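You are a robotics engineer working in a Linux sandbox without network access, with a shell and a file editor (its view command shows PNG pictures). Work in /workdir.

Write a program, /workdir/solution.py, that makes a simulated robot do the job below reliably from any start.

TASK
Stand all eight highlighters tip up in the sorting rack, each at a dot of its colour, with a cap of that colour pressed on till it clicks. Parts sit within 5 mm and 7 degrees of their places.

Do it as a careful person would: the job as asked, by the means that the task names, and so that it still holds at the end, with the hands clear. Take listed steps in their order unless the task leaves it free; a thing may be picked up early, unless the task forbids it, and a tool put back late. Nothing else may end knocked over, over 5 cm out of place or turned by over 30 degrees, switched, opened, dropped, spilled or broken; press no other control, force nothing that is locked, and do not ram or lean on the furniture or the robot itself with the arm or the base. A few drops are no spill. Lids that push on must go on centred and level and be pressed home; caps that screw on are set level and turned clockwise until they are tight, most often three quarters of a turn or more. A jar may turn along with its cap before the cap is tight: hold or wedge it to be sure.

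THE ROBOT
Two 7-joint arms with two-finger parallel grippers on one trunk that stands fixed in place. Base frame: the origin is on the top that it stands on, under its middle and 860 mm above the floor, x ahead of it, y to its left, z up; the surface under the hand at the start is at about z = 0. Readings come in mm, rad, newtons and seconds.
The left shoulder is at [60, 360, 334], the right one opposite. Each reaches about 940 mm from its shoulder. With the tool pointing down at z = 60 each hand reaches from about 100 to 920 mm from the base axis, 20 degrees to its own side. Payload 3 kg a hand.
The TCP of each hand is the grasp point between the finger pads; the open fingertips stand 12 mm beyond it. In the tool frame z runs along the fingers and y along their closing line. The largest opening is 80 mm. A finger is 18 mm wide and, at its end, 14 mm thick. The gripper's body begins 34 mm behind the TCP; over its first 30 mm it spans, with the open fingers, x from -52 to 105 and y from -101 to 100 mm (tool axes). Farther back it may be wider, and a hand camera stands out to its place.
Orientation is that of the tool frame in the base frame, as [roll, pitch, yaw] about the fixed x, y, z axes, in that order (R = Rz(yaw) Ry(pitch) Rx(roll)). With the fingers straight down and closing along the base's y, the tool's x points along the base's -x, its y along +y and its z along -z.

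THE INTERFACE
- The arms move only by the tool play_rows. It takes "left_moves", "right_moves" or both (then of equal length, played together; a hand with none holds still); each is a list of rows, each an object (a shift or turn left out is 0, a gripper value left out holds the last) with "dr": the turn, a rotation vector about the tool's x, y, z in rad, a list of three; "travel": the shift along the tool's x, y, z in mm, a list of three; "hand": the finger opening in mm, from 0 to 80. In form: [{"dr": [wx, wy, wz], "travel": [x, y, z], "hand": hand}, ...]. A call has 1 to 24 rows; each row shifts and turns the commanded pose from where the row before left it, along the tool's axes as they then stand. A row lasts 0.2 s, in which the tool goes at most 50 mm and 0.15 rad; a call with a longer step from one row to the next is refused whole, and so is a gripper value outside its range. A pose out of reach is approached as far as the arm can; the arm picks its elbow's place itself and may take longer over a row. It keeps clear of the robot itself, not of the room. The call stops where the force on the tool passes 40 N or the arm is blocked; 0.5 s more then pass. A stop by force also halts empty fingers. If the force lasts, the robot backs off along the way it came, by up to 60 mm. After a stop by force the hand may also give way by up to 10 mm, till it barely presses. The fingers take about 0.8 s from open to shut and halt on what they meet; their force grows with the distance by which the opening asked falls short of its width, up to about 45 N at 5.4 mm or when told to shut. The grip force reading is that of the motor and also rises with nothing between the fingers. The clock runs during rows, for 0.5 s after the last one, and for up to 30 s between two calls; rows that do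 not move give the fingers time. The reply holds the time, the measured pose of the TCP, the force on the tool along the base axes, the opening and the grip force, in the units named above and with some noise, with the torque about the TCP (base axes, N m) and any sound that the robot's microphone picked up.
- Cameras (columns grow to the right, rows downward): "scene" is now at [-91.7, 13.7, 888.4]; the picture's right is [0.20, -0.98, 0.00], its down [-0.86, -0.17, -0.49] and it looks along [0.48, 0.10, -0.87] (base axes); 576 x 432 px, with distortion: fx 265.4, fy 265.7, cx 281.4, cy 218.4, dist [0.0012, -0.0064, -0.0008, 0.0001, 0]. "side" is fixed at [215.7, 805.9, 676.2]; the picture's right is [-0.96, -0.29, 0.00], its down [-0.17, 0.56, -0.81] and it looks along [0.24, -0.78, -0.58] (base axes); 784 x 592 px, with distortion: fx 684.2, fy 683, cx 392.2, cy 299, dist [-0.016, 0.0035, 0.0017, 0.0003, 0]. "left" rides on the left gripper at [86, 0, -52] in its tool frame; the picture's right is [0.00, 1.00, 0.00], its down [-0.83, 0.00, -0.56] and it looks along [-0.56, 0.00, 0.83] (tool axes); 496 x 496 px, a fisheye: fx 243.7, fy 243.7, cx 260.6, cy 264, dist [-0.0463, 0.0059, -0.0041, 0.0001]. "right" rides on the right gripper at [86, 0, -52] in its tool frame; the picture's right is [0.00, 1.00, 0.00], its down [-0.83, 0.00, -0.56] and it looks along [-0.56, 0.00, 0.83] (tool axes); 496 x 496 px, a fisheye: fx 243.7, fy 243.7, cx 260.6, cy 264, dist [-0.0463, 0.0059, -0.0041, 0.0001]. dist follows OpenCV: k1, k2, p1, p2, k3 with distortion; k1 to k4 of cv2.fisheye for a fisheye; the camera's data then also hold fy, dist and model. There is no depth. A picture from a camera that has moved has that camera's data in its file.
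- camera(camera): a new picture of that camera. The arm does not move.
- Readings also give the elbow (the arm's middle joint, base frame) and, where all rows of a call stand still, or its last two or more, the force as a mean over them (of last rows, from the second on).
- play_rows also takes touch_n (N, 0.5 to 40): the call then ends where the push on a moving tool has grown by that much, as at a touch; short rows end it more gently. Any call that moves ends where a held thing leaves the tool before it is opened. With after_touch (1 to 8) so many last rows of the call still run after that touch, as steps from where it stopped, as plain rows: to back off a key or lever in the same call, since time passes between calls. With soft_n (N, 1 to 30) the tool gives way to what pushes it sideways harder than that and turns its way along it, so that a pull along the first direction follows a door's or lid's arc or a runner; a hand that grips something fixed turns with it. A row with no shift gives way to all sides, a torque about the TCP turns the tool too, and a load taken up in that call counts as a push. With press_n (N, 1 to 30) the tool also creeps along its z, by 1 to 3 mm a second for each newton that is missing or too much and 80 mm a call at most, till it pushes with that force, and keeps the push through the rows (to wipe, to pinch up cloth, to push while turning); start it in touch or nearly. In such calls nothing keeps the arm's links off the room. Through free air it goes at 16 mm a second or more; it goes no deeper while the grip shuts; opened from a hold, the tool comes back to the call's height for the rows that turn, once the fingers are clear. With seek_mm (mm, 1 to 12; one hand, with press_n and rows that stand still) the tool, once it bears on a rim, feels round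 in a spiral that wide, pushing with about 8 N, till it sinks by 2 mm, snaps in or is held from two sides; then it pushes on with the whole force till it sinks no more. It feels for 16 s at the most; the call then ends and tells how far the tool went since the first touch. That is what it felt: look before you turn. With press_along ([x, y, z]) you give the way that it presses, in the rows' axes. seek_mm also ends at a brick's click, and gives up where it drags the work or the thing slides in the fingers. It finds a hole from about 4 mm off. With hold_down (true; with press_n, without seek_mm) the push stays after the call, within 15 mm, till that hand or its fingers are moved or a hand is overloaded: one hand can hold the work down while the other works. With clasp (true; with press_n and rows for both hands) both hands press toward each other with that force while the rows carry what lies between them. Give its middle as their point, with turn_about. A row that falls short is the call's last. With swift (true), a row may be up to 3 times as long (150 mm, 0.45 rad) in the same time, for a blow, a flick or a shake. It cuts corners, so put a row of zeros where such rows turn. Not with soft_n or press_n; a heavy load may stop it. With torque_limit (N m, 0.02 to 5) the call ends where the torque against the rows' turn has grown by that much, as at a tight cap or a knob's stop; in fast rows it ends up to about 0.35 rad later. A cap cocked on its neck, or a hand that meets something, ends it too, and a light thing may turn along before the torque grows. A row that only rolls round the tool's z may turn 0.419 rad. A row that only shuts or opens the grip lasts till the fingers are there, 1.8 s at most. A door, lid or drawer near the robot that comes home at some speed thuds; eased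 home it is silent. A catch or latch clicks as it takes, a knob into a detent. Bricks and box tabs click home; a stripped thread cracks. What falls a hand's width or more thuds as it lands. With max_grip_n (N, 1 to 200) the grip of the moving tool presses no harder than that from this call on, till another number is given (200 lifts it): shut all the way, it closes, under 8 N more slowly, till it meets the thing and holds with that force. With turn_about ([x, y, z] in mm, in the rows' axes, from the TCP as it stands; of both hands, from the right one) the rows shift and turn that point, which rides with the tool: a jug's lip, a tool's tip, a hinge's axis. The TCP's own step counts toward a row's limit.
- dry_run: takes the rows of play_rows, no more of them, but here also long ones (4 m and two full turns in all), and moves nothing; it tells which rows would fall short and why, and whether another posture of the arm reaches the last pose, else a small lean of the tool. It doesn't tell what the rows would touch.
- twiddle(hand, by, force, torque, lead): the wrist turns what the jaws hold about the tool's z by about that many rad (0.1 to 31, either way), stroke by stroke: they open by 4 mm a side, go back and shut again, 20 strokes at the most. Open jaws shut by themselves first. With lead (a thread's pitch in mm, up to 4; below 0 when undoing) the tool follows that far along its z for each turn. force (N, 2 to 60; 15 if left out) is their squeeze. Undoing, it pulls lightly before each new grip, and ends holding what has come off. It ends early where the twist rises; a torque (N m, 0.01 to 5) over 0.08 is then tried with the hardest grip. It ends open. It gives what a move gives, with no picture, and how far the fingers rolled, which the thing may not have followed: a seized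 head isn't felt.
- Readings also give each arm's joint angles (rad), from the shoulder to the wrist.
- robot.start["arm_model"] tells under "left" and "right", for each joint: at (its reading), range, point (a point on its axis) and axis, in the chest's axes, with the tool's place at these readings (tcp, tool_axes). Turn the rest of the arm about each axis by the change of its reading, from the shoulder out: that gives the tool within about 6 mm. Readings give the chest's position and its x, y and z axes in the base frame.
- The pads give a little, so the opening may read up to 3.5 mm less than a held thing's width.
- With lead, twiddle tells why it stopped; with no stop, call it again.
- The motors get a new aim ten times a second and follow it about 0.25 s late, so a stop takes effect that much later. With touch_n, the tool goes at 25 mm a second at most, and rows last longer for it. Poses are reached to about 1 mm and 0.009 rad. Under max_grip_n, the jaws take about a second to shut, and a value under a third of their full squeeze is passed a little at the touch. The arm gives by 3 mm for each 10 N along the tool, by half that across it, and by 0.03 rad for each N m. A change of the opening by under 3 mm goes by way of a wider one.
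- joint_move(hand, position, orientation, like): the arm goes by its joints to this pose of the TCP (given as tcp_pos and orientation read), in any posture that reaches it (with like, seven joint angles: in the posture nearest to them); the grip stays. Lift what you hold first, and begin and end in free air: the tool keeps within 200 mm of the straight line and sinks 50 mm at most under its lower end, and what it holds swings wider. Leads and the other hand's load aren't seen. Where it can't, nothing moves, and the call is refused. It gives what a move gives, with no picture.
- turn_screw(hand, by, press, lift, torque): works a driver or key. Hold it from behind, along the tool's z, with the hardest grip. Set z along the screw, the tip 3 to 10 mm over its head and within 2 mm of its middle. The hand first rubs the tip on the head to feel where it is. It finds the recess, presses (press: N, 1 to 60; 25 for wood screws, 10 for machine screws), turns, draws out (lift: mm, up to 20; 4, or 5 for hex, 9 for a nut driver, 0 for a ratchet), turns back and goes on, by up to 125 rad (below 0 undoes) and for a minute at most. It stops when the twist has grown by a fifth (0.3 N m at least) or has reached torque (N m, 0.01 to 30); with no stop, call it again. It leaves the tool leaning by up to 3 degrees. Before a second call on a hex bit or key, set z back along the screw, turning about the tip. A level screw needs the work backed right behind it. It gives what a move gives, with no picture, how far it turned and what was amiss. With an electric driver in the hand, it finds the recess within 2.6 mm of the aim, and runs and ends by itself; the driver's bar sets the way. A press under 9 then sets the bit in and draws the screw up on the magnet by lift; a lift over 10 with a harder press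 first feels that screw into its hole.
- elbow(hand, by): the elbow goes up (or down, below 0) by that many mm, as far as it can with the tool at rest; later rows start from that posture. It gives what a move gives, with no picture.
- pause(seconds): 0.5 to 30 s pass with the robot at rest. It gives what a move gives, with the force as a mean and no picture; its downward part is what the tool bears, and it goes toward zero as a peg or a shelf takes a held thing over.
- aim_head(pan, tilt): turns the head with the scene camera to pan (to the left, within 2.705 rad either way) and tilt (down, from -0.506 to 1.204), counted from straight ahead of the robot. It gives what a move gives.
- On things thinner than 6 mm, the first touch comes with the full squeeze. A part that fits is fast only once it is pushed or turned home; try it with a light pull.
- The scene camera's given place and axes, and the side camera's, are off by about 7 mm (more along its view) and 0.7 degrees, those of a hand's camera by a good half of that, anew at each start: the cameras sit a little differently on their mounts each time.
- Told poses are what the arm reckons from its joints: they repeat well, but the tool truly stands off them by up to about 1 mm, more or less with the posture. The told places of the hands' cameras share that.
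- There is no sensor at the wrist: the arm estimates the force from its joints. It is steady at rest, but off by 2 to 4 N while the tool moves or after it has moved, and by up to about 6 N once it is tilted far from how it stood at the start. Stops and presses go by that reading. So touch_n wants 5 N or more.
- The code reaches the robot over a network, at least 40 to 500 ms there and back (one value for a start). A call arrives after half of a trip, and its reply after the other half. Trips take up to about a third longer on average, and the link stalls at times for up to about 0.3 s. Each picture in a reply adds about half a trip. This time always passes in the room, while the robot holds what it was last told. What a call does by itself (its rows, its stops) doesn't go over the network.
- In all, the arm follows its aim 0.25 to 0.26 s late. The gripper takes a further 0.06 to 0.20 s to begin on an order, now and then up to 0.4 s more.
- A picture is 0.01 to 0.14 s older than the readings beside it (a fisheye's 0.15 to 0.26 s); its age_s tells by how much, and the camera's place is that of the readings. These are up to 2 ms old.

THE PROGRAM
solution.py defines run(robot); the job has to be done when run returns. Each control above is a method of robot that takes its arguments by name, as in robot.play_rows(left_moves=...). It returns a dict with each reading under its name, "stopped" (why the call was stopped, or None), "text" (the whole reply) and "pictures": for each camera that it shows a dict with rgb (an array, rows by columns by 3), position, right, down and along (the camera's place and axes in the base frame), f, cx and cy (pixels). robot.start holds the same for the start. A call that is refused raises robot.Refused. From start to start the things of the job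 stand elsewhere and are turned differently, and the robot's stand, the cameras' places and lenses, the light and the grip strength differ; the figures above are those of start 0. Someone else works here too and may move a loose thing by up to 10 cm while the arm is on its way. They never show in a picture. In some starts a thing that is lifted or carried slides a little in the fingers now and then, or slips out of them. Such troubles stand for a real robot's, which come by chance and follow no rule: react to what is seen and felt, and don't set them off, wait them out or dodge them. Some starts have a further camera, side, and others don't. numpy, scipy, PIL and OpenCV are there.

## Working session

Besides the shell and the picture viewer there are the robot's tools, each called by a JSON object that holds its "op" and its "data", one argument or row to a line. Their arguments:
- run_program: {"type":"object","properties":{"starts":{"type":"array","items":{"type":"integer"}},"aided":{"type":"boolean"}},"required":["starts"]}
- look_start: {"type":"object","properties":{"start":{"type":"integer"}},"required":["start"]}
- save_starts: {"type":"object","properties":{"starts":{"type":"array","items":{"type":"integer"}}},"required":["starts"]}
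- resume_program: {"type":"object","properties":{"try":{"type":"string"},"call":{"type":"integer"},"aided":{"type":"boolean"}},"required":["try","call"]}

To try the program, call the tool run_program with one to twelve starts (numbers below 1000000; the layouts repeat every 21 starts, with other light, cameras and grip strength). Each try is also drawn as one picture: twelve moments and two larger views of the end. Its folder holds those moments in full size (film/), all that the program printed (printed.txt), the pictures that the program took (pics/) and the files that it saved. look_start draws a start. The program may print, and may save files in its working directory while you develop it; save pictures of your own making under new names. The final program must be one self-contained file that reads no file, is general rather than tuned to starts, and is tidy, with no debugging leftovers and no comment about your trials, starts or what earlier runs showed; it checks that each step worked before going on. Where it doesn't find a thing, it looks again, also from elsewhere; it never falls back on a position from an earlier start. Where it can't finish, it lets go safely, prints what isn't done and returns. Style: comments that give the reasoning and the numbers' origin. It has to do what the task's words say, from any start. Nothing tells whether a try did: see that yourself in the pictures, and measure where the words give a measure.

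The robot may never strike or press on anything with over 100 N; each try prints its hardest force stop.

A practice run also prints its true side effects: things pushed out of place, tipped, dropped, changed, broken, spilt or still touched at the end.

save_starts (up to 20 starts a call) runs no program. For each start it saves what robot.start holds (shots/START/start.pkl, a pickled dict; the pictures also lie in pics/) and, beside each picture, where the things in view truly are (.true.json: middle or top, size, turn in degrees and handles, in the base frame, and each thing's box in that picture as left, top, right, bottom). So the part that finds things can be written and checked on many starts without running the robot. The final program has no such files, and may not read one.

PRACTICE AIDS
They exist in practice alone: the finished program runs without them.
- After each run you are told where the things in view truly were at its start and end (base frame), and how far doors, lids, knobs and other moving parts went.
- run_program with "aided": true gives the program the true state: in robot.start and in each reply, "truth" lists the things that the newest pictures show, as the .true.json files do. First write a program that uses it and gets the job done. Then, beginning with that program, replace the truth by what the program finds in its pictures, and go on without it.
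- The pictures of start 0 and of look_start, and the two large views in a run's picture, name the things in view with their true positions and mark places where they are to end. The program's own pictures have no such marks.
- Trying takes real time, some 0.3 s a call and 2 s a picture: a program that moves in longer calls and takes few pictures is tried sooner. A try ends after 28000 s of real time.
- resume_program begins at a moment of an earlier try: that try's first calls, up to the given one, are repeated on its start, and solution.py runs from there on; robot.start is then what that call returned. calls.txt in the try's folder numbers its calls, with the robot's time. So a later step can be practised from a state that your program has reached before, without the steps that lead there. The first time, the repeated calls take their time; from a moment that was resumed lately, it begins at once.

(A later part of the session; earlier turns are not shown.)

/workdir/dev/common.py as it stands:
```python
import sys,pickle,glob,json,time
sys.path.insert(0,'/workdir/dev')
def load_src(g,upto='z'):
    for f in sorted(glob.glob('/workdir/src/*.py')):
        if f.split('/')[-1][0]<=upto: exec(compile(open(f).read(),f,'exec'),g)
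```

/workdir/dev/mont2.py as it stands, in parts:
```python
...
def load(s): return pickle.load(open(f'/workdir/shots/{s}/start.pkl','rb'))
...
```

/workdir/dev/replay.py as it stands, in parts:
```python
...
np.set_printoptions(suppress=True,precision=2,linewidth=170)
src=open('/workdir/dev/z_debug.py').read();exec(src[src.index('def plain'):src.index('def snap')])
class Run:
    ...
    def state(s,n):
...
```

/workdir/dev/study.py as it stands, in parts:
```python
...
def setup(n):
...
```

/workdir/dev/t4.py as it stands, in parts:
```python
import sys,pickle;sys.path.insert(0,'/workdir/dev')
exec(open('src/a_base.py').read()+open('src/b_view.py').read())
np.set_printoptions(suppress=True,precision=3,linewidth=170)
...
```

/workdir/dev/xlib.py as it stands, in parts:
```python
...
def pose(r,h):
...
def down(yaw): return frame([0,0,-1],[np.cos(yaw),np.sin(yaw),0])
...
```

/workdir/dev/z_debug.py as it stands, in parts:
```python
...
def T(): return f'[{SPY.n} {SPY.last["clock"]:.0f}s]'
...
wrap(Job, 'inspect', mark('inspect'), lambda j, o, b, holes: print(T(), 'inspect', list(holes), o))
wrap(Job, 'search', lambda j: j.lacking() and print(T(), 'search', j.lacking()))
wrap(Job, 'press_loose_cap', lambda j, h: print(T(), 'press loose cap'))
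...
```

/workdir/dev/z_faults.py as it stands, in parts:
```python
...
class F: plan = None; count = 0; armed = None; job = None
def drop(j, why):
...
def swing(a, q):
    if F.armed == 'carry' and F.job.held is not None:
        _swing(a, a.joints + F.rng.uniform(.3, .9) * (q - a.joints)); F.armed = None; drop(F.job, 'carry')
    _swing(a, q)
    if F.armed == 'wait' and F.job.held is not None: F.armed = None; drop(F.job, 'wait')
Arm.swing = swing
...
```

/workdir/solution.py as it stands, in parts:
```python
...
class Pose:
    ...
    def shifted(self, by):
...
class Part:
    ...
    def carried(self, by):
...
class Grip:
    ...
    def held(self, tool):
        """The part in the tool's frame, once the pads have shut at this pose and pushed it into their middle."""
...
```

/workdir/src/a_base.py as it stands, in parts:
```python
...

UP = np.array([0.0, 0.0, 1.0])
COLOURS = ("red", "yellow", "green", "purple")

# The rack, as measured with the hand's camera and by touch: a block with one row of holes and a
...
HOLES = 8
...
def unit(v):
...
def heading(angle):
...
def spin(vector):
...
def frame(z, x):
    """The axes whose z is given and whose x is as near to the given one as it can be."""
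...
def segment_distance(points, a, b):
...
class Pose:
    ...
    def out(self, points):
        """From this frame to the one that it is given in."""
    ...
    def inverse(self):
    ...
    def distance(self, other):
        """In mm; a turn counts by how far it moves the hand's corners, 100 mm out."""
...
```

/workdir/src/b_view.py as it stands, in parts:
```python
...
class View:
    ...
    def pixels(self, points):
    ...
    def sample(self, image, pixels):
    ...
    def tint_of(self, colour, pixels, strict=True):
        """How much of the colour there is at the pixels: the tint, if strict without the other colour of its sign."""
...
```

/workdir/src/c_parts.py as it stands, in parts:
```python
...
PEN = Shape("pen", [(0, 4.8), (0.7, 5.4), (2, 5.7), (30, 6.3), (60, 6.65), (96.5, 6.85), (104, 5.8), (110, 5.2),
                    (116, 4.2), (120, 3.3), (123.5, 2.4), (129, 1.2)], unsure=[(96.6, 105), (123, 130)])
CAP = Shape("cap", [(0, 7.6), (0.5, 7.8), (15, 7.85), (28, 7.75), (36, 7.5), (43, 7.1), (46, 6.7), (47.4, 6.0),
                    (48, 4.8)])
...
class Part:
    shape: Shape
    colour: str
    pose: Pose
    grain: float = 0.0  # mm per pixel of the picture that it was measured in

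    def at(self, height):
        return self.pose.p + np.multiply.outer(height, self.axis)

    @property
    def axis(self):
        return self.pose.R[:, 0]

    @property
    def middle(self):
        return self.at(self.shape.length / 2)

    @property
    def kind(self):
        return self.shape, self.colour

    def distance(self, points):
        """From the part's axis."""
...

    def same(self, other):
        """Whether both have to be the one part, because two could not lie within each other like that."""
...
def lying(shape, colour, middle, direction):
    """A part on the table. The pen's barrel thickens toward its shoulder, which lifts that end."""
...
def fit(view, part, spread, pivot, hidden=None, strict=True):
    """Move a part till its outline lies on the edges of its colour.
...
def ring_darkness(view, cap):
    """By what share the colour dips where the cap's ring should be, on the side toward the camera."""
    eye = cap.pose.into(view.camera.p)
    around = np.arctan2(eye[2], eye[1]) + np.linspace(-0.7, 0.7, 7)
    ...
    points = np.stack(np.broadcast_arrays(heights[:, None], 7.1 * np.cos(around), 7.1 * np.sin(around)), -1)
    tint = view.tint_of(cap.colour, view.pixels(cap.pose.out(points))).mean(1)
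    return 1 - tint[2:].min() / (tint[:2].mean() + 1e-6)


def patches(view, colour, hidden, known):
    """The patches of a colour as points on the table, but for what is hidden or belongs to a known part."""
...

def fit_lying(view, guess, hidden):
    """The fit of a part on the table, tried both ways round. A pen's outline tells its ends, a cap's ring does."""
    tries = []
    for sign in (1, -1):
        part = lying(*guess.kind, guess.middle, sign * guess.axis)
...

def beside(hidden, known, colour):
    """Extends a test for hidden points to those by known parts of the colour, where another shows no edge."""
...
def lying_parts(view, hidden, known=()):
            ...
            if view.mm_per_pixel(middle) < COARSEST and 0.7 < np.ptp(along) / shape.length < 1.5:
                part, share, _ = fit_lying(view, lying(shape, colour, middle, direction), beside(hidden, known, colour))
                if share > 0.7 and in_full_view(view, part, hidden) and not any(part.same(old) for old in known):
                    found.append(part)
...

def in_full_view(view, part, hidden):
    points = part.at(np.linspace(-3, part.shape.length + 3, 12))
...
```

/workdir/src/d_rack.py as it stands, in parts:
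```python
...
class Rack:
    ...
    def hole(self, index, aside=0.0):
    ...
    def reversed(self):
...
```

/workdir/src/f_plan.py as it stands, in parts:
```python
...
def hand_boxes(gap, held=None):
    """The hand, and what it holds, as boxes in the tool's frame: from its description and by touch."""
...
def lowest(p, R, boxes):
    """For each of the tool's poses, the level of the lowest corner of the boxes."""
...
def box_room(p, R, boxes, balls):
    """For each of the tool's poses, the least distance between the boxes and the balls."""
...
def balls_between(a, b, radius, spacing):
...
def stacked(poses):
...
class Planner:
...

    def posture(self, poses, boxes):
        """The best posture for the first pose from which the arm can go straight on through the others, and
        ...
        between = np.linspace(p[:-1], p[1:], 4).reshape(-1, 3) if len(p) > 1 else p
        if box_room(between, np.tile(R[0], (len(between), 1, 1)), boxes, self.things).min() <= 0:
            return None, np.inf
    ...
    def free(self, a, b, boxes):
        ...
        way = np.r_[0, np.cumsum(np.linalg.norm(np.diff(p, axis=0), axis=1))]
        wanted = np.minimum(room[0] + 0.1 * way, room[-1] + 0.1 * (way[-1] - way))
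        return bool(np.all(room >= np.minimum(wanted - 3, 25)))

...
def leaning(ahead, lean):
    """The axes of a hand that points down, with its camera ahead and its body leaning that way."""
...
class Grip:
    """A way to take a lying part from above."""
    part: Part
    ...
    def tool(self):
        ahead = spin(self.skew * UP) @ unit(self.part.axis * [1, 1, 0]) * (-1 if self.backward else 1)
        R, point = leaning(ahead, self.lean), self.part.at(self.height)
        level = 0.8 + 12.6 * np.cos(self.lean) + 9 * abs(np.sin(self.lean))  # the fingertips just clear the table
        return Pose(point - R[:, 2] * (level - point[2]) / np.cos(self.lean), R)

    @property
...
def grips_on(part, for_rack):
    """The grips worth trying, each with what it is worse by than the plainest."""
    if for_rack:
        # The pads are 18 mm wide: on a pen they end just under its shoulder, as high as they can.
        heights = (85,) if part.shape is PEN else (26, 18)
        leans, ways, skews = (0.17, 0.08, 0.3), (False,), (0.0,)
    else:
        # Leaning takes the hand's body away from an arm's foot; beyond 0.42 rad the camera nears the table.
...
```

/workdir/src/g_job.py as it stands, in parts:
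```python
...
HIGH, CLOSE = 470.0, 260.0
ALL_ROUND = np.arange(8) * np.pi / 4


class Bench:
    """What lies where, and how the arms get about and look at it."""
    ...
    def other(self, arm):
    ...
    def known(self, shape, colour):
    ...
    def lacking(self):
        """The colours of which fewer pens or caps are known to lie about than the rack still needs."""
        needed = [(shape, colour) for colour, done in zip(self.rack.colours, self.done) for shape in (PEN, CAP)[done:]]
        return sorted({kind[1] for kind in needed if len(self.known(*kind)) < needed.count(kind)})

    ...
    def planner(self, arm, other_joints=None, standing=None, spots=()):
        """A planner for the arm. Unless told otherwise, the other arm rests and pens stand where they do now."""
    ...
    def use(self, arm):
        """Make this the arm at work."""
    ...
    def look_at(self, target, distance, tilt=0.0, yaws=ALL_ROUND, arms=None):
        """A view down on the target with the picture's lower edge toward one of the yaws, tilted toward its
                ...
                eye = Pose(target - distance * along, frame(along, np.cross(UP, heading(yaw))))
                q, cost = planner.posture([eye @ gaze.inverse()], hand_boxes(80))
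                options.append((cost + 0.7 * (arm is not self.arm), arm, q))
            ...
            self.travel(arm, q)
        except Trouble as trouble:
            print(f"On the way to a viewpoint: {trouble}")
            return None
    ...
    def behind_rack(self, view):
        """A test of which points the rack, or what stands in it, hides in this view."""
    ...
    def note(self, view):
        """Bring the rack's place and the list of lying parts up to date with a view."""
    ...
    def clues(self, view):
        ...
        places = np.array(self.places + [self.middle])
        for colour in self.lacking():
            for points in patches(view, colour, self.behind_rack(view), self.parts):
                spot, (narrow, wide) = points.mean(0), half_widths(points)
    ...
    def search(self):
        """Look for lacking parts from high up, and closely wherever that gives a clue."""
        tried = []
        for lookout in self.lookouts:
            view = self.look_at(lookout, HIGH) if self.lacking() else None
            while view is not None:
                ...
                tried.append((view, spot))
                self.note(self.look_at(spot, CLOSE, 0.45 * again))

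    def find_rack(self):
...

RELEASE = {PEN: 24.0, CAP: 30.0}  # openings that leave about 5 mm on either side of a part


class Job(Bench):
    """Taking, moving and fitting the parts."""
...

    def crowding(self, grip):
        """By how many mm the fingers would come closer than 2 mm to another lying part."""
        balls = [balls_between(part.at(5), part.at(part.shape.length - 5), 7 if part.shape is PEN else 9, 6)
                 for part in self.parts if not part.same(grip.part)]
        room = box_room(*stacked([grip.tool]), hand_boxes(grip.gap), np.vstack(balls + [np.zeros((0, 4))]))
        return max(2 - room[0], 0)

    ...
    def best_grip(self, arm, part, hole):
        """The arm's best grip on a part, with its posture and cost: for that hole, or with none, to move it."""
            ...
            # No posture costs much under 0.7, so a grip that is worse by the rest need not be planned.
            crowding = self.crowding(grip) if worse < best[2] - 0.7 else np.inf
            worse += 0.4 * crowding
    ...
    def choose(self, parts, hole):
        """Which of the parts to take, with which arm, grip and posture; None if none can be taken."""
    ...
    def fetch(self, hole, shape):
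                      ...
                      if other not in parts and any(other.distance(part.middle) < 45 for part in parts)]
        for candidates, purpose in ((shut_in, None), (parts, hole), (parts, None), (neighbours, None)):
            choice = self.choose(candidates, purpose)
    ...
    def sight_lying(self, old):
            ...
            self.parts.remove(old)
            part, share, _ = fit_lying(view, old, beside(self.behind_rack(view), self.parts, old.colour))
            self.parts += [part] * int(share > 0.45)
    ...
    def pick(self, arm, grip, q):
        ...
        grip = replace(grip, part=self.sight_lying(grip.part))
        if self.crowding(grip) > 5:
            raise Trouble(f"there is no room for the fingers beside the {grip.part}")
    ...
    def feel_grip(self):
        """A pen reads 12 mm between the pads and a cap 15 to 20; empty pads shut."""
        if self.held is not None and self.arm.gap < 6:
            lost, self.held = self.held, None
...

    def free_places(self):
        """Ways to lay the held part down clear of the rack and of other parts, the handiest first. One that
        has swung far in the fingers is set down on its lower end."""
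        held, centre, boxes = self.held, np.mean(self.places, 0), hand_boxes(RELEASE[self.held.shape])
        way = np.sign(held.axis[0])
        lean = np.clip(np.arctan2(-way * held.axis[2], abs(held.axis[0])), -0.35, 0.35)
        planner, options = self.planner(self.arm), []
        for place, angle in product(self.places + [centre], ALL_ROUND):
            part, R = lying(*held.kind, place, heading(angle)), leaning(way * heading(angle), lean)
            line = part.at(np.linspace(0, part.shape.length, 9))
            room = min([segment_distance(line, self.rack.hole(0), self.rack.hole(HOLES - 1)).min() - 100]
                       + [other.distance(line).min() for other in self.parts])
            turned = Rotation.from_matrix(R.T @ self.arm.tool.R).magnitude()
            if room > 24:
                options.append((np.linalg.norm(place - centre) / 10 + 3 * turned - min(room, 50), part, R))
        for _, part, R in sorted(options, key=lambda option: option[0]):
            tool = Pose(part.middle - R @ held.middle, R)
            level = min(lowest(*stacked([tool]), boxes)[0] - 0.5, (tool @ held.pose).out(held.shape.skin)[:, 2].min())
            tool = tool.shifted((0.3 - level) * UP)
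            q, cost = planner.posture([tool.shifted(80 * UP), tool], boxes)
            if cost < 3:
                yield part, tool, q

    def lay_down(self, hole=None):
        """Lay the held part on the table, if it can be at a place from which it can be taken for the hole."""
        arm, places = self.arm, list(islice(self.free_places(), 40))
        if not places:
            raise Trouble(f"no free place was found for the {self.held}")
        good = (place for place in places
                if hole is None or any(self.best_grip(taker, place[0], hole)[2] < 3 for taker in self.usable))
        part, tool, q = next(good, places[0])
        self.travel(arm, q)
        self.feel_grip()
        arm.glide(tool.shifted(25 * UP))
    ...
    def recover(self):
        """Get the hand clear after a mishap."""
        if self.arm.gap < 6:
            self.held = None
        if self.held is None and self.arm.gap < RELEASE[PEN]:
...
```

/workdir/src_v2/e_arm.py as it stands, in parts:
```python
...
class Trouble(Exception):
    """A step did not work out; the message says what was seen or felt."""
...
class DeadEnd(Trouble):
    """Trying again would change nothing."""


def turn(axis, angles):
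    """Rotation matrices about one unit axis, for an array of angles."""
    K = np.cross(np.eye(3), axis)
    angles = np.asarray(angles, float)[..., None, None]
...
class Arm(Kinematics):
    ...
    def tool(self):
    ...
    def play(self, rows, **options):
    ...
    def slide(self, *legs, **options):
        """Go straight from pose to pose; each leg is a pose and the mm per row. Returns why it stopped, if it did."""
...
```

```bash
cd /workdir && cp -r src src_v3 && cat > /tmp/ed.py <<'E'
def sub(f,a,b,n=1):
    p='/workdir/src/'+f;s=open(p).read();assert s.count(a)==n,(f,a,s.count(a));open(p,'w').write(s.replace(a,b))
E
cat > /tmp/e1.py <<'E'
exec(open('/tmp/ed.py').read())
sub('c_parts.py','''    """By what share the colour dips where the cap's ring should be, on the side toward the camera."""''',
'''    """By what share colour and brightness dip where the cap's ring should be, on the side toward the camera."""''')
sub('c_parts.py','''    tint = view.tint_of(cap.colour, view.pixels(cap.pose.out(points))).mean(1)
    return 1 - tint[2:].min() / (tint[:2].mean() + 1e-6)
''','''    pixels = view.pixels(cap.pose.out(points))
    levels = np.array([view.tint_of(cap.colour, pixels), view.sample(view.rgb, pixels).max(-1)]).mean(-1)
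    return np.mean(1 - np.minimum(levels[:, 2:].min(1) / (levels[:, :2].mean(1) + 1e-6), 1))
''')
sub('c_parts.py','''    @property
    def kind(self):
        return self.shape, self.colour
''','''    @property
    def kind(self):
        return self.shape, self.colour

    @property
    def on_end(self):
        return self.axis[2] > 0.9
''')
sub('c_parts.py','''def fit_lying(view, guess, hidden):
    """The fit of a part on the table, tried both ways round. A pen's outline tells its ends, a cap's ring does."""
    tries = []
''','''def fit_on_table(view, guess, hidden):
    """A lying part is tried both ways round: a pen's outline tells its ends apart, a cap's ring does."""
    if guess.on_end:
        return fit(view, guess, (0.01, 6, 6, 1e-4, 1e-4), 0, hidden)
    tries = []
''')
sub('c_parts.py','''                part, share, _ = fit_lying(view, lying(shape, colour, middle, direction), beside(hidden, known, colour))
''','''                guess = lying(shape, colour, middle, direction)
                part, share, _ = fit_on_table(view, guess, beside(hidden, known, colour))
''')
sub('c_parts.py','''def in_full_view(view, part, hidden):''','''def parts_on_end(view, shape, colour, hidden, known):
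    """A dropped part may come to stand on its foot. Its patch then stretches away from under the camera."""
    for points in patches(view, colour, hidden, known):
        away = (points - view.camera.p) * [1, 1, 0]
        foot = points[np.linalg.norm(away, axis=1).argmin()] * [1, 1, 0] + shape.radius * unit(away.mean(0))
        part, share, _ = fit_on_table(view, Part(shape, colour, Pose(foot, frame(heading(0), UP))), hidden)
        if share > 0.8 and in_full_view(view, part, hidden) and not any(part.same(old) for old in known):
            yield part


def in_full_view(view, part, hidden):''')
sub('f_plan.py','''    def posture(self, poses, boxes):''','''    def posture(self, poses, boxes, margin=0.0):''')
sub('f_plan.py','''boxes, self.things).min() <= 0:''','''boxes, self.things).min() <= margin:''')
sub('f_plan.py','''        wanted = np.minimum(room[0] + 0.1 * way, room[-1] + 0.1 * (way[-1] - way))
        return bool(np.all(room >= np.minimum(wanted - 3, 25)))''','''        wanted = np.minimum(room[0] - 3 + 0.1 * way, max(room[-1] - 3, 0) + 0.1 * (way[-1] - way))
        return bool(np.all(room >= np.minimum(wanted, 25)))''')
sub('f_plan.py','''    """A way to take a lying part from above."""''','''    """A way to take a part off the table, from above."""''')
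sub('f_plan.py','''        ahead = spin(self.skew * UP) @ unit(self.part.axis * [1, 1, 0]) * (-1 if self.backward else 1)
        R, point = leaning(ahead, self.lean), self.part.at(self.height)
        level = 0.8 + 12.6 * np.cos(self.lean) + 9 * abs(np.sin(self.lean))  # the fingertips just clear the table
        return Pose(point - R[:, 2] * (level - point[2]) / np.cos(self.lean), R)
''','''        along = heading(0) if self.part.on_end else unit(self.part.axis * [1, 1, 0])
        ahead = spin(self.skew * UP) @ along * (-1 if self.backward else 1)
        R, point = leaning(ahead, self.lean), self.part.at(self.height)
        level = 0.8 + 12.6 * np.cos(self.lean) + 9 * abs(np.sin(self.lean))  # the fingertips just clear the table
        return Pose(point - R[:, 2] * max(level - point[2], 0) / np.cos(self.lean), R)
''')
sub('f_plan.py','''    """The grips worth trying, each with what it is worse by than the plainest."""
    if for_rack:
''','''    """The grips worth trying, each with what it is worse by than the plainest."""
    if part.on_end:
        # It is taken near its top, and aslant, so that it can be set down past its tipping point.
        return [(Grip(part, part.shape.length - 24, 0.42, 40.0, skew=skew), 0.0) for skew in ALL_ROUND if not for_rack]
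    if for_rack:
''')
sub('a_base.py','''UP = np.array([0.0, 0.0, 1.0])
''','''UP = np.array([0.0, 0.0, 1.0])
ALL_ROUND = np.arange(8) * np.pi / 4
''')
sub('g_job.py','''ALL_ROUND = np.arange(8) * np.pi / 4
''','')
sub('g_job.py','''        """The colours of which fewer pens or caps are known to lie about than the rack still needs."""''',
'''        """The kinds of part of which fewer are known to lie about than the rack still needs."""''')
sub('g_job.py','''        return sorted({kind[1] for kind in needed if len(self.known(*kind)) < needed.count(kind)})''',
'''        return [kind for kind in product((PEN, CAP), COLOURS) if len(self.known(*kind)) < needed.count(kind)]''')
sub('g_job.py','''        for colour in self.lacking():
            for points''','''        for colour in sorted({colour for _, colour in self.lacking()}):
            for points''')
sub('g_job.py','''                q, cost = planner.posture([eye @ gaze.inverse()], hand_boxes(80))''',
'''                q, cost = planner.posture([eye @ gaze.inverse()], hand_boxes(arm.gap, self.held), margin=20)''')
sub('g_job.py','''        tried = []
        for lookout in self.lookouts:
            view = self.look_at(lookout, HIGH) if''','''        tried, close_views = [], []
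        for lookout in self.lookouts:
            view = self.look_at(lookout, HIGH) if''')
sub('g_job.py','''                self.note(self.look_at(spot, CLOSE, 0.45 * again))
''','''                close_views.append(self.look_at(spot, CLOSE, 0.45 * again))
                self.note(close_views[-1])
        for view in filter(None, reversed(close_views)):
            for kind in self.lacking():
                self.parts += islice(parts_on_end(view, *kind, self.behind_rack(view), tuple(self.parts)), 1)
''')
sub('g_job.py','''        for candidates, purpose in ((shut_in, None), (parts, hole), (parts, None), (neighbours, None)):''',
'''        on_end = [part for part in self.parts if part.on_end]
        for candidates, purpose in ((on_end + shut_in, None), (parts, hole), (parts, None), (neighbours, None)):''')
sub('g_job.py','''            part, share, _ = fit_lying(view, old,''','''            part, share, _ = fit_on_table(view, old,''')
sub('g_job.py','''        """A pen reads 12 mm between the pads and a cap 15 to 20; empty pads shut."""
        if self.held is not None and self.arm.gap < 6:''','''        if self.held is not None and self.arm.gap < EMPTY:''')
sub('g_job.py','''        if self.arm.gap < 6:
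            self.held = None''','''        if self.arm.gap < EMPTY:
            self.held = None''')
sub('g_job.py','''RELEASE = {PEN: 24.0, CAP: 30.0}  # openings that leave about 5 mm on either side of a part
''','''RELEASE = {PEN: 24.0, CAP: 30.0}  # openings that leave about 5 mm on either side of a part
EMPTY = 4.0  # shut pads that read less hold nothing: a pen reads 12 mm, its neck 8 and a cap 15 to 20
''')
E
python /tmp/e1.py && ./build.sh && grep -n "fit_lying" -r src dev/*.py | head; python - <<'E'
import pickle,glob
g=[]
for d in glob.glob('/workdir/runs/020_*'):
    for e in pickle.load(open(d+'/log.pkl','rb')):
        if 'reply' in e and e['name']!='camera':
            g+=[e['reply'][h+'_finger_gap'] for h in('left','right') if e['reply'][h+'_finger_gap']<11]
print(sorted(set(g)))
E
```

```text
1625 solution.py
[0.0, 8.3]
```

```bash
cd /workdir && cat > dev/t43.py <<'E'
from replay import *
from multiprocessing import Pool
def job(name):
    R=Run(name);rec=[]
    for e in R.cams:
        n=e['n'];st=R.state(n+.5)
        if st['rack'] is None or n<42 or st['held'] is not None: continue
        v=R.view(n)
        if not 200<v.camera.p[2]<300 or (name=='020_start14' and n>240): continue
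        b=type('B',(),dict(rack=st['rack'],standing={i for i in range(8) if st['done'][i]}))()
        hidden=Bench.behind_rack(b,v)
        for shape,colour in product((PEN,CAP),COLOURS):
            for p in parts_on_end(v,shape,colour,hidden,()):
                print(name,n,p,p.pose.p,round(fit_on_table(v,p,hidden).share,2),v.camera.p,[(str(q),q.middle) for q in st['parts'] if q.colour==colour and q.distance(p.pose.p)<30])
if __name__=='__main__':
    names=[d.split('/')[-1] for d in sorted(glob.glob('/workdir/runs/018_*')+glob.glob('/workdir/runs/020_*'))]
    with Pool(2) as p: out=p.map(job,names)
E
time python dev/t43.py
```

```text
020_start18 258 purple cap [ 270.61 -151.06    0.  ] 0.91 [393.3  -28.85 269.74] [('purple cap', array([ 260.13, -161.82,    7.85]))]
020_start18 264 purple cap [ 270.1  -151.29    0.  ] 0.88 [393.  -28.6 269.2] [('purple cap', array([ 260.13, -161.82,    7.85]))]
018_start2111 46 red cap [180.94 151.69   0.  ] 0.83 [309.69  41.73 260.14] [('red cap', array([169.18, 161.48,   7.85]))]
018_start2111 49 yellow cap [ 224.85 -206.7     0.  ] 0.96 [106.07 -80.13 260.04] [('yellow cap', array([ 235.56, -217.97,    7.85]))]
020_start14 49 purple cap [426.33 192.21  -0.  ] 0.81 [428.09 343.07 259.86] [('purple cap', array([427.11, 179.71,   7.85]))]
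020_start14 86 purple cap [389.7  -92.62  -0.  ] 1.0 [388.14 -85.05 260.08] []
020_start14 95 purple cap [389.72 -91.97  -0.  ] 0.9 [ 389.26 -102.91  259.73] []
020_start14 101 purple cap [389.14 -93.25  -0.  ] 0.93 [470.84  -8.34 234.18] []
020_start14 126 purple cap [389.94 -92.43  -0.  ] 0.91 [383.04 -51.55 278.48] []
020_start14 132 purple cap [389.95 -92.55  -0.  ] 0.93 [383.2  -52.18 277.67] []
020_start14 138 purple cap [389.41 -91.97  -0.  ] 0.96 [ 390.67 -104.17  259.7 ] []
020_start14 173 purple cap [389.64 -93.12  -0.  ] 0.93 [386.58 -19.17 243.25] []
020_start14 179 purple cap [389.51 -92.11  -0.  ] 0.84 [ 390.99 -103.31  259.45] []
020_start14 185 purple cap [390.15 -92.76  -0.  ] 0.89 [309.93  -9.16 233.98] []
020_start14 214 purple cap [389.47 -92.79  -0.  ] 0.99 [383.42 -19.61 279.19] []
020_start14 220 purple cap [389.4  -92.04  -0.  ] 0.92 [ 390.39 -102.92  259.91] []
020_start14 226 purple cap [390.39 -92.85  -0.  ] 0.9 [310.72  -7.43 234.13] []
020_start20 65 yellow cap [439.9  254.55  -0.  ] 0.86 [448.02  55.82 260.11] [('yellow cap', array([439.14, 272.03,   7.85]))]
020_start20 107 purple cap [ 609.29 -186.93   -0.  ] 0.87 [ 460.79 -185.38  259.82] [('purple cap', array([ 614.8 , -187.06,    7.85]))]
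real	0m39.717s
user	1m4.973s
sys	0m0.937s
```

```bash
cd /workdir && cat > /tmp/e2.py <<'E'
exec(open('/tmp/ed.py').read())
sub('e_arm.py','''    """Trying again would change nothing."""
''','''    """Trying again would change nothing."""


# A degenerate picture or pose may upset the numerics, which counts as a step that did not work out.
MISHAPS = (Trouble, ValueError, cv2.error)
''')
sub('g_job.py','''            except Trouble as trouble:
                print(f"Hole''','''            except MISHAPS as trouble:
                print(f"Hole''')
sub('g_job.py','''            except Trouble as trouble:
                print(f"While''','''            except MISHAPS as trouble:
                print(f"While''')
sub('g_job.py','''    except Trouble as trouble:
        print(f"Giving''','''    except MISHAPS as trouble:
        print(f"Giving''')
p='/workdir/dev/z_faults.py';s=open(p).read()
s=s.replace('''    if F.armed == 'wait' and''','''    if F.armed == 'stand' and F.job.held is not None and F.job.held.carried(a.tool).axis[2] > .99:
        F.armed = None; j = F.job; f = j.held.carried(a.tool).pose.p[2]
        a.slide((a.tool.shifted(((1.5 if j.held.shape is PEN else 40) - f) * UP), 8)); a.play([{'hand': 40.0}, {}, {}]); a.slide((a.tool.shifted(-45 * a.tool.R[:, 2] + 5 * UP), 10), (a.tool.shifted(-45 * a.tool.R[:, 2] + 100 * UP), 20)); drop(j, 'stand')
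    if F.armed == 'wait' and''')
open(p,'w').write(s)
p='/workdir/dev/z_debug.py';s=open(p).read()
s=s.replace("print(T(), 'search', j.lacking())","print(T(), 'search', [c[0] + s.name[0] for s, c in j.lacking()])")
open(p,'w').write(s)
E
python /tmp/e2.py && ./build.sh debug 3 && cat dev/z_faults.py >> solution.py && cat >> solution.py <<'E'
KINDS = ['stand']
_f0 = Job.fetch
def _f1(j, hole, shape):
    if F.plan is None: F.rng = np.random.default_rng(0); F.job = j; F.plan = {0: 'stand', 1: 'stand', 3: 'stand', 4: 'stand'}
    return _f0(j, hole, shape)
Job.fetch = _f1
E
```

```text
1755 solution.py
```

{"op": "run_program", "data": {
  "starts": [14,10],
  "aided": true
}}

```text
start 14: the program ran to its end; ended at 177 s after 102 calls; force stops 0; side effects: pen purple is still touched; picture: runs/021_start14/film.png
truly, at the start (base frame, mm): highlighter middle [476.0, 97.0, 7.0], turned 178.0 degrees; highlighter middle [309.0, 200.0, 7.0], turned -2.0 degrees; highlighter middle [328.0, 109.0, 7.0], turned -179.0 degrees; highlighter middle [385.0, 329.0, 7.0], turned -174.0 degrees; highlighter middle [538.0, 289.0, 7.0], turned 90.0 degrees; highlighter middle [218.0, 271.0, 7.0], turned -5.0 degrees; highlighter middle [351.0, 50.0, 7.0], turned -81.0 degrees; highlighter middle [486.0, 222.0, 7.0], turned -172.0 degrees; highlighter cap middle [429.0, 179.0, 8.0], turned -179.0 degrees; highlighter cap middle [202.0, 34.0, 8.0], turned 1.0 degrees; highlighter cap middle [293.0, 368.0, 8.0], turned -86.0 degrees; highlighter cap middle [356.0, 235.0, 8.0], turned 9.0 degrees; highlighter cap middle [428.0, 268.0, 8.0], turned -177.0 degrees; highlighter cap middle [486.0, 357.0, 8.0], turned 178.0 degrees; highlighter cap middle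 [269.0, 311.0, 8.0], turned 12.0 degrees; highlighter cap middle [430.0, 345.0, 8.0], turned -169.0 degrees
truly, at the end (base frame, mm): highlighter middle [571.0, -93.0, 194.0], turned -90.0 degrees; highlighter middle [309.0, 200.0, 7.0], turned -2.0 degrees; highlighter middle [328.0, 109.0, 7.0], turned -179.0 degrees; highlighter middle [385.0, 329.0, 7.0], turned -174.0 degrees; highlighter middle [538.0, 289.0, 7.0], turned 90.0 degrees; highlighter middle [218.0, 271.0, 7.0], turned -5.0 degrees; highlighter middle [351.0, 50.0, 7.0], turned -81.0 degrees; highlighter middle [486.0, 222.0, 7.0], turned -172.0 degrees; highlighter cap middle [429.0, 179.0, 8.0], turned -179.0 degrees; highlighter cap middle [202.0, 34.0, 8.0], turned 1.0 degrees; highlighter cap middle [293.0, 368.0, 8.0], turned -86.0 degrees; highlighter cap middle [356.0, 235.0, 8.0], turned 9.0 degrees; highlighter cap middle [428.0, 268.0, 8.0], turned -177.0 degrees; highlighter cap middle [486.0, 357.0, 8.0], turned 178.0 degrees; highlighter cap middle [269.0, 311.0, 8.0], turned 12.0 degrees; highlighter cap middle [430.0, 345.0, 8.0], turned -169.0 degrees
no free place was found for the purple pen
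[102 177s] recover
[102 177s] lay down purple pen
Hole 3: no free place was found for the purple pen
[102 177s] recover
[102 177s] lay down purple pen
Hole 3: no free place was found for the purple pen
[102 177s] recover
[102 177s] lay down purple pen
Hole 3: no free place was found for the purple pen
[102 177s] recover
[102 177s] lay down purple pen
Hole 3: no free place was found for the purple pen
[102 177s] recover
[102 177s] lay down purple pen
Hole 3: no free place was found for the purple pen
[102 177s] recover
[102 177s] lay down purple pen
Hole 3: no free place was found for the purple pen
[102 177s] recover
[102 177s] lay down purple pen
Hole 3: no free place was found for the purple pen
[102 177s] recover
[102 177s] lay down purple pen
Hole 3: no free place was found for the purple pen
[102 177s] recover
[102 177s] lay down purple pen
Hole 3: no free place was found for the purple pen
[102 177s] recover
[102 177s] lay down purple pen
Hole 3: no free place was found for the purple pen
[102 177s] recover
[102 177s] lay down purple pen
Hole 3: no free place was found for the purple pen
[102 177s] recover
[102 177s] lay down purple pen
Hole 3: no free place was found for the purple pen
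[102 177s] recover
[102 177s] lay down purple pen
Hole 3: no free place was found for the purple pen
[102 177s] recover
[102 177s] lay down purple pen
Hole 3: no free place was found for the purple pen
[102 177s] recover
[102 177s] lay down purple pen
Hole 3: no free place was found for the purple pen
[102 177s] recover
[102 177s] lay down purple pen
Hole 3: no free place was found for the purple pen
[102 177s] recover
[102 177s] lay down purple pen
Hole 3: no free place was found for the purple pen
[102 177s] recover
[102 177s] lay down purple pen
Hole 3: no free place was found for the purple pen
[102 177s] recover
[102 177s] lay down purple pen
Hole 3: no free place was found for the purple pen
[102 177s] recover
[102 177s] lay down purple pen
Hole 3: no free place was found for the purple pen
[102 177s] recover
[102 177s] lay down purple pen
Hole 3: no free place was found for the purple pen
[102 177s] recover
[102 177s] lay down purple pen
Hole 3: no free place was found for the purple pen
[102 177s] recover
[102 177s] lay down purple pen
Hole 3: no free place was found for the purple pen
[102 177s] recover
[102 177s] lay down purple pen
Hole 3: no free place was found for the purple pen
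[102 177s] recover
stopped early

start 10: the program ran to its end; ended at 179 s after 110 calls; force stops 0; side effects: pen purple is still touched; picture: runs/021_start10/film.png
truly, at the start (base frame, mm): highlighter middle [417.0, 98.0, 7.0], turned -176.0 degrees; highlighter middle [256.0, 206.0, 7.0], turned -1.0 degrees; highlighter middle [259.0, 104.0, 7.0], turned 176.0 degrees; highlighter middle [334.0, 284.0, 7.0], turned -170.0 degrees; highlighter middle [490.0, 290.0, 7.0], turned 90.0 degrees; highlighter middle [177.0, 246.0, 7.0], turned -4.0 degrees; highlighter middle [270.0, 42.0, 7.0], turned -90.0 degrees; highlighter middle [419.0, 213.0, 7.0], turned 173.0 degrees; highlighter cap middle [363.0, 175.0, 8.0], turned -173.0 degrees; highlighter cap middle [151.0, 38.0, 8.0], turned 2.0 degrees; highlighter cap middle [247.0, 365.0, 8.0], turned -91.0 degrees; highlighter cap middle [311.0, 188.0, 8.0], turned 13.0 degrees; highlighter cap middle [380.0, 270.0, 8.0], turned -177.0 degrees; highlighter cap middle [443.0, 337.0, 8.0], turned 179.0 degrees; highlighter cap middle [231.0, 313.0, 8.0], turned 3.0 degrees; highlighter cap middle [395.0, 347.0, 8.0], turned 176.0 degrees
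truly, at the end (base frame, mm): highlighter middle [339.0, -91.0, 194.0], turned -97.0 degrees; highlighter middle [256.0, 206.0, 7.0], turned -1.0 degrees; highlighter middle [259.0, 104.0, 7.0], turned 176.0 degrees; highlighter middle [334.0, 284.0, 7.0], turned -170.0 degrees; highlighter middle [490.0, 290.0, 7.0], turned 90.0 degrees; highlighter middle [177.0, 246.0, 7.0], turned -4.0 degrees; highlighter middle [270.0, 42.0, 7.0], turned -90.0 degrees; highlighter middle [419.0, 213.0, 7.0], turned 173.0 degrees; highlighter cap middle [363.0, 175.0, 8.0], turned -173.0 degrees; highlighter cap middle [151.0, 38.0, 8.0], turned 2.0 degrees; highlighter cap middle [247.0, 365.0, 8.0], turned -91.0 degrees; highlighter cap middle [311.0, 188.0, 8.0], turned 13.0 degrees; highlighter cap middle [380.0, 270.0, 8.0], turned -177.0 degrees; highlighter cap middle [443.0, 337.0, 8.0], turned 179.0 degrees; highlighter cap middle [231.0, 313.0, 8.0], turned 3.0 degrees; highlighter cap middle [395.0, 347.0, 8.0], turned 176.0 degrees
no free place was found for the purple pen
[110 178s] recover
[110 178s] lay down purple pen
Hole 3: no free place was found for the purple pen
[110 178s] recover
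[110 178s] lay down purple pen
Hole 3: no free place was found for the purple pen
[110 178s] recover
[110 178s] lay down purple pen
Hole 3: no free place was found for the purple pen
[110 178s] recover
[110 178s] lay down purple pen
Hole 3: no free place was found for the purple pen
[110 178s] recover
[110 178s] lay down purple pen
Hole 3: no free place was found for the purple pen
[110 178s] recover
[110 178s] lay down purple pen
Hole 3: no free place was found for the purple pen
[110 178s] recover
[110 178s] lay down purple pen
Hole 3: no free place was found for the purple pen
[110 178s] recover
[110 178s] lay down purple pen
Hole 3: no free place was found for the purple pen
[110 178s] recover
[110 178s] lay down purple pen
Hole 3: no free place was found for the purple pen
[110 178s] recover
[110 178s] lay down purple pen
Hole 3: no free place was found for the purple pen
[110 178s] recover
[110 178s] lay down purple pen
Hole 3: no free place was found for the purple pen
[110 178s] recover
[110 178s] lay down purple pen
Hole 3: no free place was found for the purple pen
[110 178s] recover
[110 178s] lay down purple pen
Hole 3: no free place was found for the purple pen
[110 178s] recover
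[110 178s] lay down purple pen
Hole 3: no free place was found for the purple pen
[110 178s] recover
[110 178s] lay down purple pen
Hole 3: no free place was found for the purple pen
[110 178s] recover
[110 178s] lay down purple pen
Hole 3: no free place was found for the purple pen
[110 178s] recover
[110 178s] lay down purple pen
Hole 3: no free place was found for the purple pen
[110 178s] recover
[110 178s] lay down purple pen
Hole 3: no free place was found for the purple pen
[110 178s] recover
[110 178s] lay down purple pen
Hole 3: no free place was found for the purple pen
[110 178s] recover
[110 178s] lay down purple pen
Hole 3: no free place was found for the purple pen
[110 178s] recover
[110 178s] lay down purple pen
Hole 3: no free place was found for the purple pen
[110 178s] recover
[110 178s] lay down purple pen
Hole 3: no free place was found for the purple pen
[110 178s] recover
[110 178s] lay down purple pen
Hole 3: no free place was found for the purple pen
[110 178s] recover
[110 178s] lay down purple pen
Hole 3: no free place was found for the purple pen
[110 178s] recover
stopped early
```

```bash
cd /workdir && head -22 runs/021_start14/printed.txt | cut -c1-170; head -22 runs/021_start10/printed.txt | cut -c1-170; cat dev/study.py
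```

```text
[8 12s] rack found
[23 40s] cal True right [84.3, 4.0, -48.2] [0.1, 0.3, -0.0] rack [479.9, -99.9] -89.8
[40 71s] cal True left [93.0, -0.9, -56.5] [-0.2, 0.3, -0.1] rack [480.1, -99.6] -89.9
[40 71s] search ['rp', 'yp', 'gp', 'pp', 'rc', 'yc', 'gc', 'pc']
[49 84s] surveyed 16 parts
[49 84s] purple pen l [476, 98] h85 l0.17 g24
[64 115s] *** DROP stand purple pen [570.0, -39.5, 198.0]
    odd: []
Hole 1: (injected) the thing left the hand
[66 118s] recover
[71 126s] search ['pp']
[92 160s] purple pen l [571, -94] h105.0 l0.42 g40 k2.356194490192345
[102 177s] lay down purple pen
Hole 1: no free place was found for the purple pen
[102 177s] recover
[102 177s] lay down purple pen
Hole 1: no free place was found for the purple pen
[102 177s] recover
[102 177s] lay down purple pen
Hole 1: no free place was found for the purple pen
[102 177s] recover
[102 177s] lay down purple pen
[10 13s] rack found
[25 37s] cal True right [87.6, -0.1, -49.0] [-0.6, -0.2, 0.6] rack [429.3, -99.9] -90.6
[43 67s] cal True left [85.6, 1.7, -49.5] [-0.1, -0.2, 0.1] rack [430.3, -99.9] -90.4
[43 67s] search ['rp', 'yp', 'gp', 'pp', 'rc', 'yc', 'gc', 'pc']
[49 76s] surveyed 16 parts
[49 76s] purple pen r [417, 97] h85 l0.17 g24
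[66 110s] *** DROP stand purple pen [340.3, -40.4, 196.0]
    odd: []
Hole 1: (injected) the thing left the hand
[68 112s] recover
[76 127s] inspect [0] [0]
[76 127s] search ['pp']
[100 160s] purple pen l [339, -90] h105.0 l0.42 g40
[110 178s] lay down purple pen
Hole 1: no free place was found for the purple pen
[110 178s] recover
[110 178s] lay down purple pen
Hole 1: no free place was found for the purple pen
[110 178s] recover
[110 178s] lay down purple pen
Hole 1: no free place was found for the purple pen
[110 178s] recover
from common import *
load_src(globals())
np.set_printoptions(suppress=True,precision=2,linewidth=170)
def truth(n):
    T=json.load(open(f'shots/{n}/pics/000_scene.true.json'));T=T if isinstance(T,list) else T['things'];out=[]
    for i,t in enumerate(T):
        d=heading(np.radians(t['yaw']-(0 if i in(0,2,4) else 90)))
        out.append(lying(PEN if i<8 else CAP,['purple','yellow','red','green','yellow','green','purple','red'][i%8],np.array(t['centre'])+(1.9*np.cross(UP,d) if i>=8 else 0),d))
    return out
RACKS={1:(480,-100),11:(518,-120),12:(480,-150),13:(430,-100),18:(480,-150),20:(480,-100)}
RK=pickle.load(open('dev/racks.pkl','rb'))
class Mock:
    class Refused(Exception): pass
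    def __init__(s,n): s.start=pickle.load(open(f'shots/{n}/start.pkl','rb'));s.now=dict(s.start);s.K={h:Kinematics(s.start,h) for h in('left','right')};s.jm=0;s.now['heard']='snap'
    def set(s,h,q):
        p,R,_=s.K[h].forward(np.array([q]));s.now[h+'_joint angles']=list(q);s.now[h+'_tcp_pos']=p[0];s.now[h+'_orientation']=Rotation.from_matrix(R[0]).as_euler('xyz');return s.now
    def joint_move(s,hand,position,orientation,like): s.jm+=1;return s.set(hand,like)
    def play_rows(s,**k):
        h='left' if 'left_moves' in k else 'right';T=Pose(np.array(s.now[h+'_tcp_pos']),Rotation.from_euler('xyz',s.now[h+'_orientation']).as_matrix());moved=False
        for r in k[h+'_moves']:
            T=T@Pose(np.array(r.get('travel',[0,0,0.])),spin(r.get('dr',[0,0,0.])));moved|='travel' in r
            if 'hand' in r: s.now[h+'_finger_gap']=max(r['hand'],14)
        if moved:
            q=s.K[h].postures(T);s.set(h,q[np.linalg.norm(q-s.now[h+'_joint angles'],axis=1).argmin()])
        return s.now
Arm.look=lambda s:'view'
class MJ(Job):
    def note(s,v): pass
    def measure_held(s,v): pass
    def sight_rack(s,v,h): pass
    def sight_lying(s,p): return p
    def sight_hole(s,v,h): return Part(PEN,'',Pose(s.rack.hole(h)*[1,1,0]+8*UP,frame(-s.rack.along,UP))) if s.done[h] else None
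    def search(s): pass
    def inspect(s,holes): return [s.done[h] for h in holes]
    def pick(s,arm,g,q):
        cr=s.crowding(g);s.line.append(f"{g.part.colour[0]}{g.part.shape.name[0]}{arm.name[0].upper()}"+(f" cr{cr:.0f}" if cr>1.5 else '')+(f" l{g.lean}" if g.lean not in(.17,.3,.08) else '')+(f" k{g.skew}" if g.skew else '')+(' B' if g.backward else ''));Job.pick(s,arm,g,q)
    def lay_down(s,h=None): s.line[-1]+=' RELAY';Job.lay_down(s,h)
def setup(n):
    m=Mock(n);j=MJ(m);j.line=[]
    c=RK[n][0][:2] if n in RK and n!=11 else RACKS[n]
    j.rack=Rack(Pose(np.array([*c,44.]),frame(UP,heading(-np.pi/4 if n==11 else -np.pi/2))),tuple({'p':'purple','y':'yellow','r':'red','g':'green'}[k] for k in 'pyrgygpr'))
    j.parts=truth(n);j.places=[p.middle for p in j.parts];j.use(j.arms[0]);j.use(j.arms[1]);return m,j
if __name__=='__main__':
  for n in eval(sys.argv[1]):
    m,j=setup(n);t0=time.time()
    look=''.join('x' if j.look_at(l,HIGH) is None else '.' for l in j.lookouts)
    for hole in range(8): j.fill(hole)
    across = np.arctan2(*j.rack.along[1::-1]) + np.array([0.5, -0.5]) * np.pi
    look+=' '+''.join('x' if j.look_at(j.rack.hole(h)+50*UP,250,-.85,across+t) is None else '.' for h in(0,3.5,7) for t in(0,.5,-.5))
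    j.finish()
    print(n,sum(j.done),look,f'{time.time()-t0:.0f}s jm{m.jm}','|'.join(j.line),flush=True)
```

```bash
cd /workdir && cat > /tmp/e3.py <<'E'
exec(open('/tmp/ed.py').read())
s=open('/workdir/src/g_job.py').read()
a=s.index('    def free_places(self):');b=s.index('    def lay_down(self')
s=s[:a]+'''    def free_places(self):
        """How the held part could lie, the roomiest first. Between any two places where parts have lain there
        is table. At 125 mm from the row of holes a part can be taken again however many pens stand there."""
        centre, options = np.mean(self.places, 0), []
        between = np.unique([np.round((a + b) / 30) * 15 for a, b in product(self.places, repeat=2)], axis=0)
        for place, angle in product(between, ALL_ROUND):
            part = lying(*self.held.kind, place, heading(angle))
            line = part.at(np.linspace(0, part.shape.length, 13))
            to_rack = segment_distance(line, self.rack.hole(0), self.rack.hole(HOLES - 1)).min()
            room = min([50] + [other.distance(line).min() for other in self.parts])
            if room > 18 and to_rack > 70:
                options.append((np.linalg.norm(place - centre) / 10 - min(room, to_rack - 100), part))
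        return [part for _, part in sorted(options, key=lambda option: option[0])]

    def ways_down(self):
        """Differing ways to lay the held part down. One that has swung far is set down on its lower end."""
        held, planner, taken = self.held, self.planner(self.arm), []
        way, boxes = np.sign(held.axis[0]), hand_boxes(RELEASE[held.shape])
        lean = np.clip(np.arctan2(-way * held.axis[2], abs(held.axis[0])), -0.35, 0.35)
        for part in self.free_places():
            if any(part.axis @ old.axis > 0.9 and np.linalg.norm(part.middle - old.middle) < 45 for old in taken):
                continue
            R = leaning(way * unit(part.axis * [1, 1, 0]), lean)
            tool = Pose(part.middle - R @ held.middle, R)
            level = min(lowest(*stacked([tool]), boxes)[0] - 0.5, (tool @ held.pose).out(held.shape.skin)[:, 2].min())
            tool = tool.shifted((0.3 - level) * UP)
            if self.crowding(part, tool, RELEASE[held.shape]) == 0:
                taken.append(part)
                q, cost = planner.posture([tool.shifted(80 * UP), tool], boxes)
                if cost < 3:
                    yield part, tool, q

'''+s[b:]
open('/workdir/src/g_job.py','w').write(s)
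sub('g_job.py','''        arm, places = self.arm, list(islice(self.free_places(), 40))
        if not places:
            raise Trouble(f"no free place was found for the {self.held}")
        good = (place for place in places
                if hole is None or any(self.best_grip(taker, place[0], hole)[2] < 3 for taker in self.usable))
        part, tool, q = next(good, places[0])
''','''        arm, ways = self.arm, list(islice(self.ways_down(), 40))
        if not ways:
            raise DeadEnd(f"no free place was found for the {self.held}")
        good = (way for way in ways
                if hole is None or any(self.best_grip(taker, way[0], hole)[2] < 3 for taker in self.usable))
        part, tool, q = next(good, ways[0])
''')
sub('g_job.py','''    def crowding(self, grip):
        """By how many mm the fingers would come closer than 2 mm to another lying part."""
        balls = [balls_between(part.at(5), part.at(part.shape.length - 5), 7 if part.shape is PEN else 9, 6)
                 for part in self.parts if not part.same(grip.part)]
        room = box_room(*stacked([grip.tool]), hand_boxes(grip.gap), np.vstack(balls + [np.zeros((0, 4))]))
''','''    def crowding(self, own, tool, gap):
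        """By how many mm the fingers around one part would come closer than 2 mm to another on the table."""
        balls = [balls_between(part.at(5), part.at(part.shape.length - 5), 7 if part.shape is PEN else 9, 6)
                 for part in self.parts if not part.same(own)]
        room = box_room(*stacked([tool]), hand_boxes(gap), np.vstack(balls + [np.zeros((0, 4))]))
''')
sub('g_job.py','''self.crowding(grip) if worse''','''self.crowding(part, grip.tool, grip.gap) if worse''')
sub('g_job.py','''        if self.crowding(grip) > 5:''','''        if self.crowding(grip.part, grip.tool, grip.gap) > 5:''')
p='/workdir/dev/study.py';s=open(p).read().replace('s.crowding(g)','s.crowding(g.part,g.tool,g.gap)');open(p,'w').write(s)
E
python /tmp/e3.py && cat > dev/t44.py <<'E'
# every part, taken first with all others lying: is there a way down, and a good one?
from study import *
for n in eval(sys.argv[1]):
    m,j=setup(n);out=[];t0=time.time()
    for i in(0,6,8,14):
        parts=list(j.parts);part=parts[i];c=j.choose([part],None)
        if c is None: out.append('-');continue
        arm,g,q=c;j.use(arm);j.parts.remove(part);j.held=g.held(g.tool);t=time.time()
        ways=list(islice(j.ways_down(),40));t=time.time()-t
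        k=next((k for k,w in enumerate(ways) if any(j.best_grip(a,w[0],0)[2]<3 for a in j.usable)),None)
        room=None if k is None else round(min(o.distance(ways[k][0].at(np.linspace(0,part.shape.length,13))).min() for o in j.parts))
        out.append((len(ways),k,room,round(t,1)));j.parts=parts;j.held=None
    print(n,out,flush=True)
E
cd /workdir && (python dev/t44.py "range(0,21,2)" & python dev/t44.py "range(1,21,2)"; wait)
```

```text
0 [(16, 0, 30, 0.7), (20, 0, 61, 0.7), (36, 0, 34, 1.0), (40, 0, 55, 0.8)]
1 [(4, 1, 26, 0.5), (10, 0, 29, 0.6), (32, 0, 40, 1.0), (40, 0, 50, 0.8)]
3 [(4, 0, 22, 0.4), (8, 0, 22, 0.5), (26, 0, 59, 0.8), (40, 0, 37, 0.8)]
2 [(2, 0, 23, 0.5), (10, 0, 26, 0.6), (20, 1, 32, 0.8), (34, 0, 44, 0.8)]
5 [(10, 0, 23, 0.6), (15, 2, 30, 0.6), (40, 0, 48, 1.1), (40, 0, 52, 0.9)]
4 [(35, 0, 43, 0.8), (39, 0, 52, 0.9), (40, 0, 54, 1.0), (40, 0, 47, 0.8)]
6 [(6, 0, 30, 0.5), (11, 0, 48, 0.6), (40, 0, 37, 0.8), (31, 0, 38, 0.8)]
7 [(12, 0, 32, 0.5), (16, 0, 52, 0.6), (40, 0, 42, 1.0), (40, 0, 42, 0.8)]
8 [(12, 0, 26, 0.5), (20, 0, 57, 0.6), (32, 0, 58, 0.9), (40, 0, 58, 0.8)]
9 [(4, 0, 21, 0.5), (10, 0, 21, 0.5), (22, 0, 48, 0.8), (38, 0, 40, 0.8)]
10 [(7, 0, 33, 0.5), (8, 0, 28, 0.5), (23, 0, 36, 0.6), (10, 0, 32, 0.5)]
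11 [(11, 3, 22, 0.5), (19, 1, 48, 0.6), (40, 0, 41, 0.8), (27, 0, 45, 0.7)]
12 [(24, 0, 26, 0.7), (26, 0, 62, 0.7), (40, 0, 47, 0.9), (40, 0, 40, 0.9)]
13 [(6, 0, 20, 0.5), (5, 0, 32, 0.5), (40, 0, 51, 0.8), (31, 0, 51, 0.8)]
14 [(8, 0, 20, 0.5), (10, 0, 38, 0.6), (23, 0, 50, 0.9), (38, 0, 51, 0.8)]
15 [(26, 0, 41, 0.7), (26, 0, 71, 0.7), (38, 0, 55, 1.0), (40, 0, 57, 0.8)]
16 [(4, 1, 18, 0.4), (14, 0, 34, 0.6), (23, 0, 40, 0.7), (28, 0, 38, 0.7)]
17 [(3, 1, 21, 0.4), (16, 0, 25, 0.6), (34, 0, 38, 0.8), (40, 0, 49, 0.8)]
18 [(6, 1, 18, 0.5), (7, 0, 18, 0.5), (22, 0, 47, 0.8), (40, 0, 36, 0.8)]
19 [(9, 0, 26, 0.5), (9, 0, 26, 0.5), (17, 0, 44, 0.7), (35, 0, 41, 0.8)]
20 [(6, 0, 35, 0.5), (10, 0, 37, 0.6), (18, 0, 39, 0.8), (36, 0, 56, 0.8)]
```

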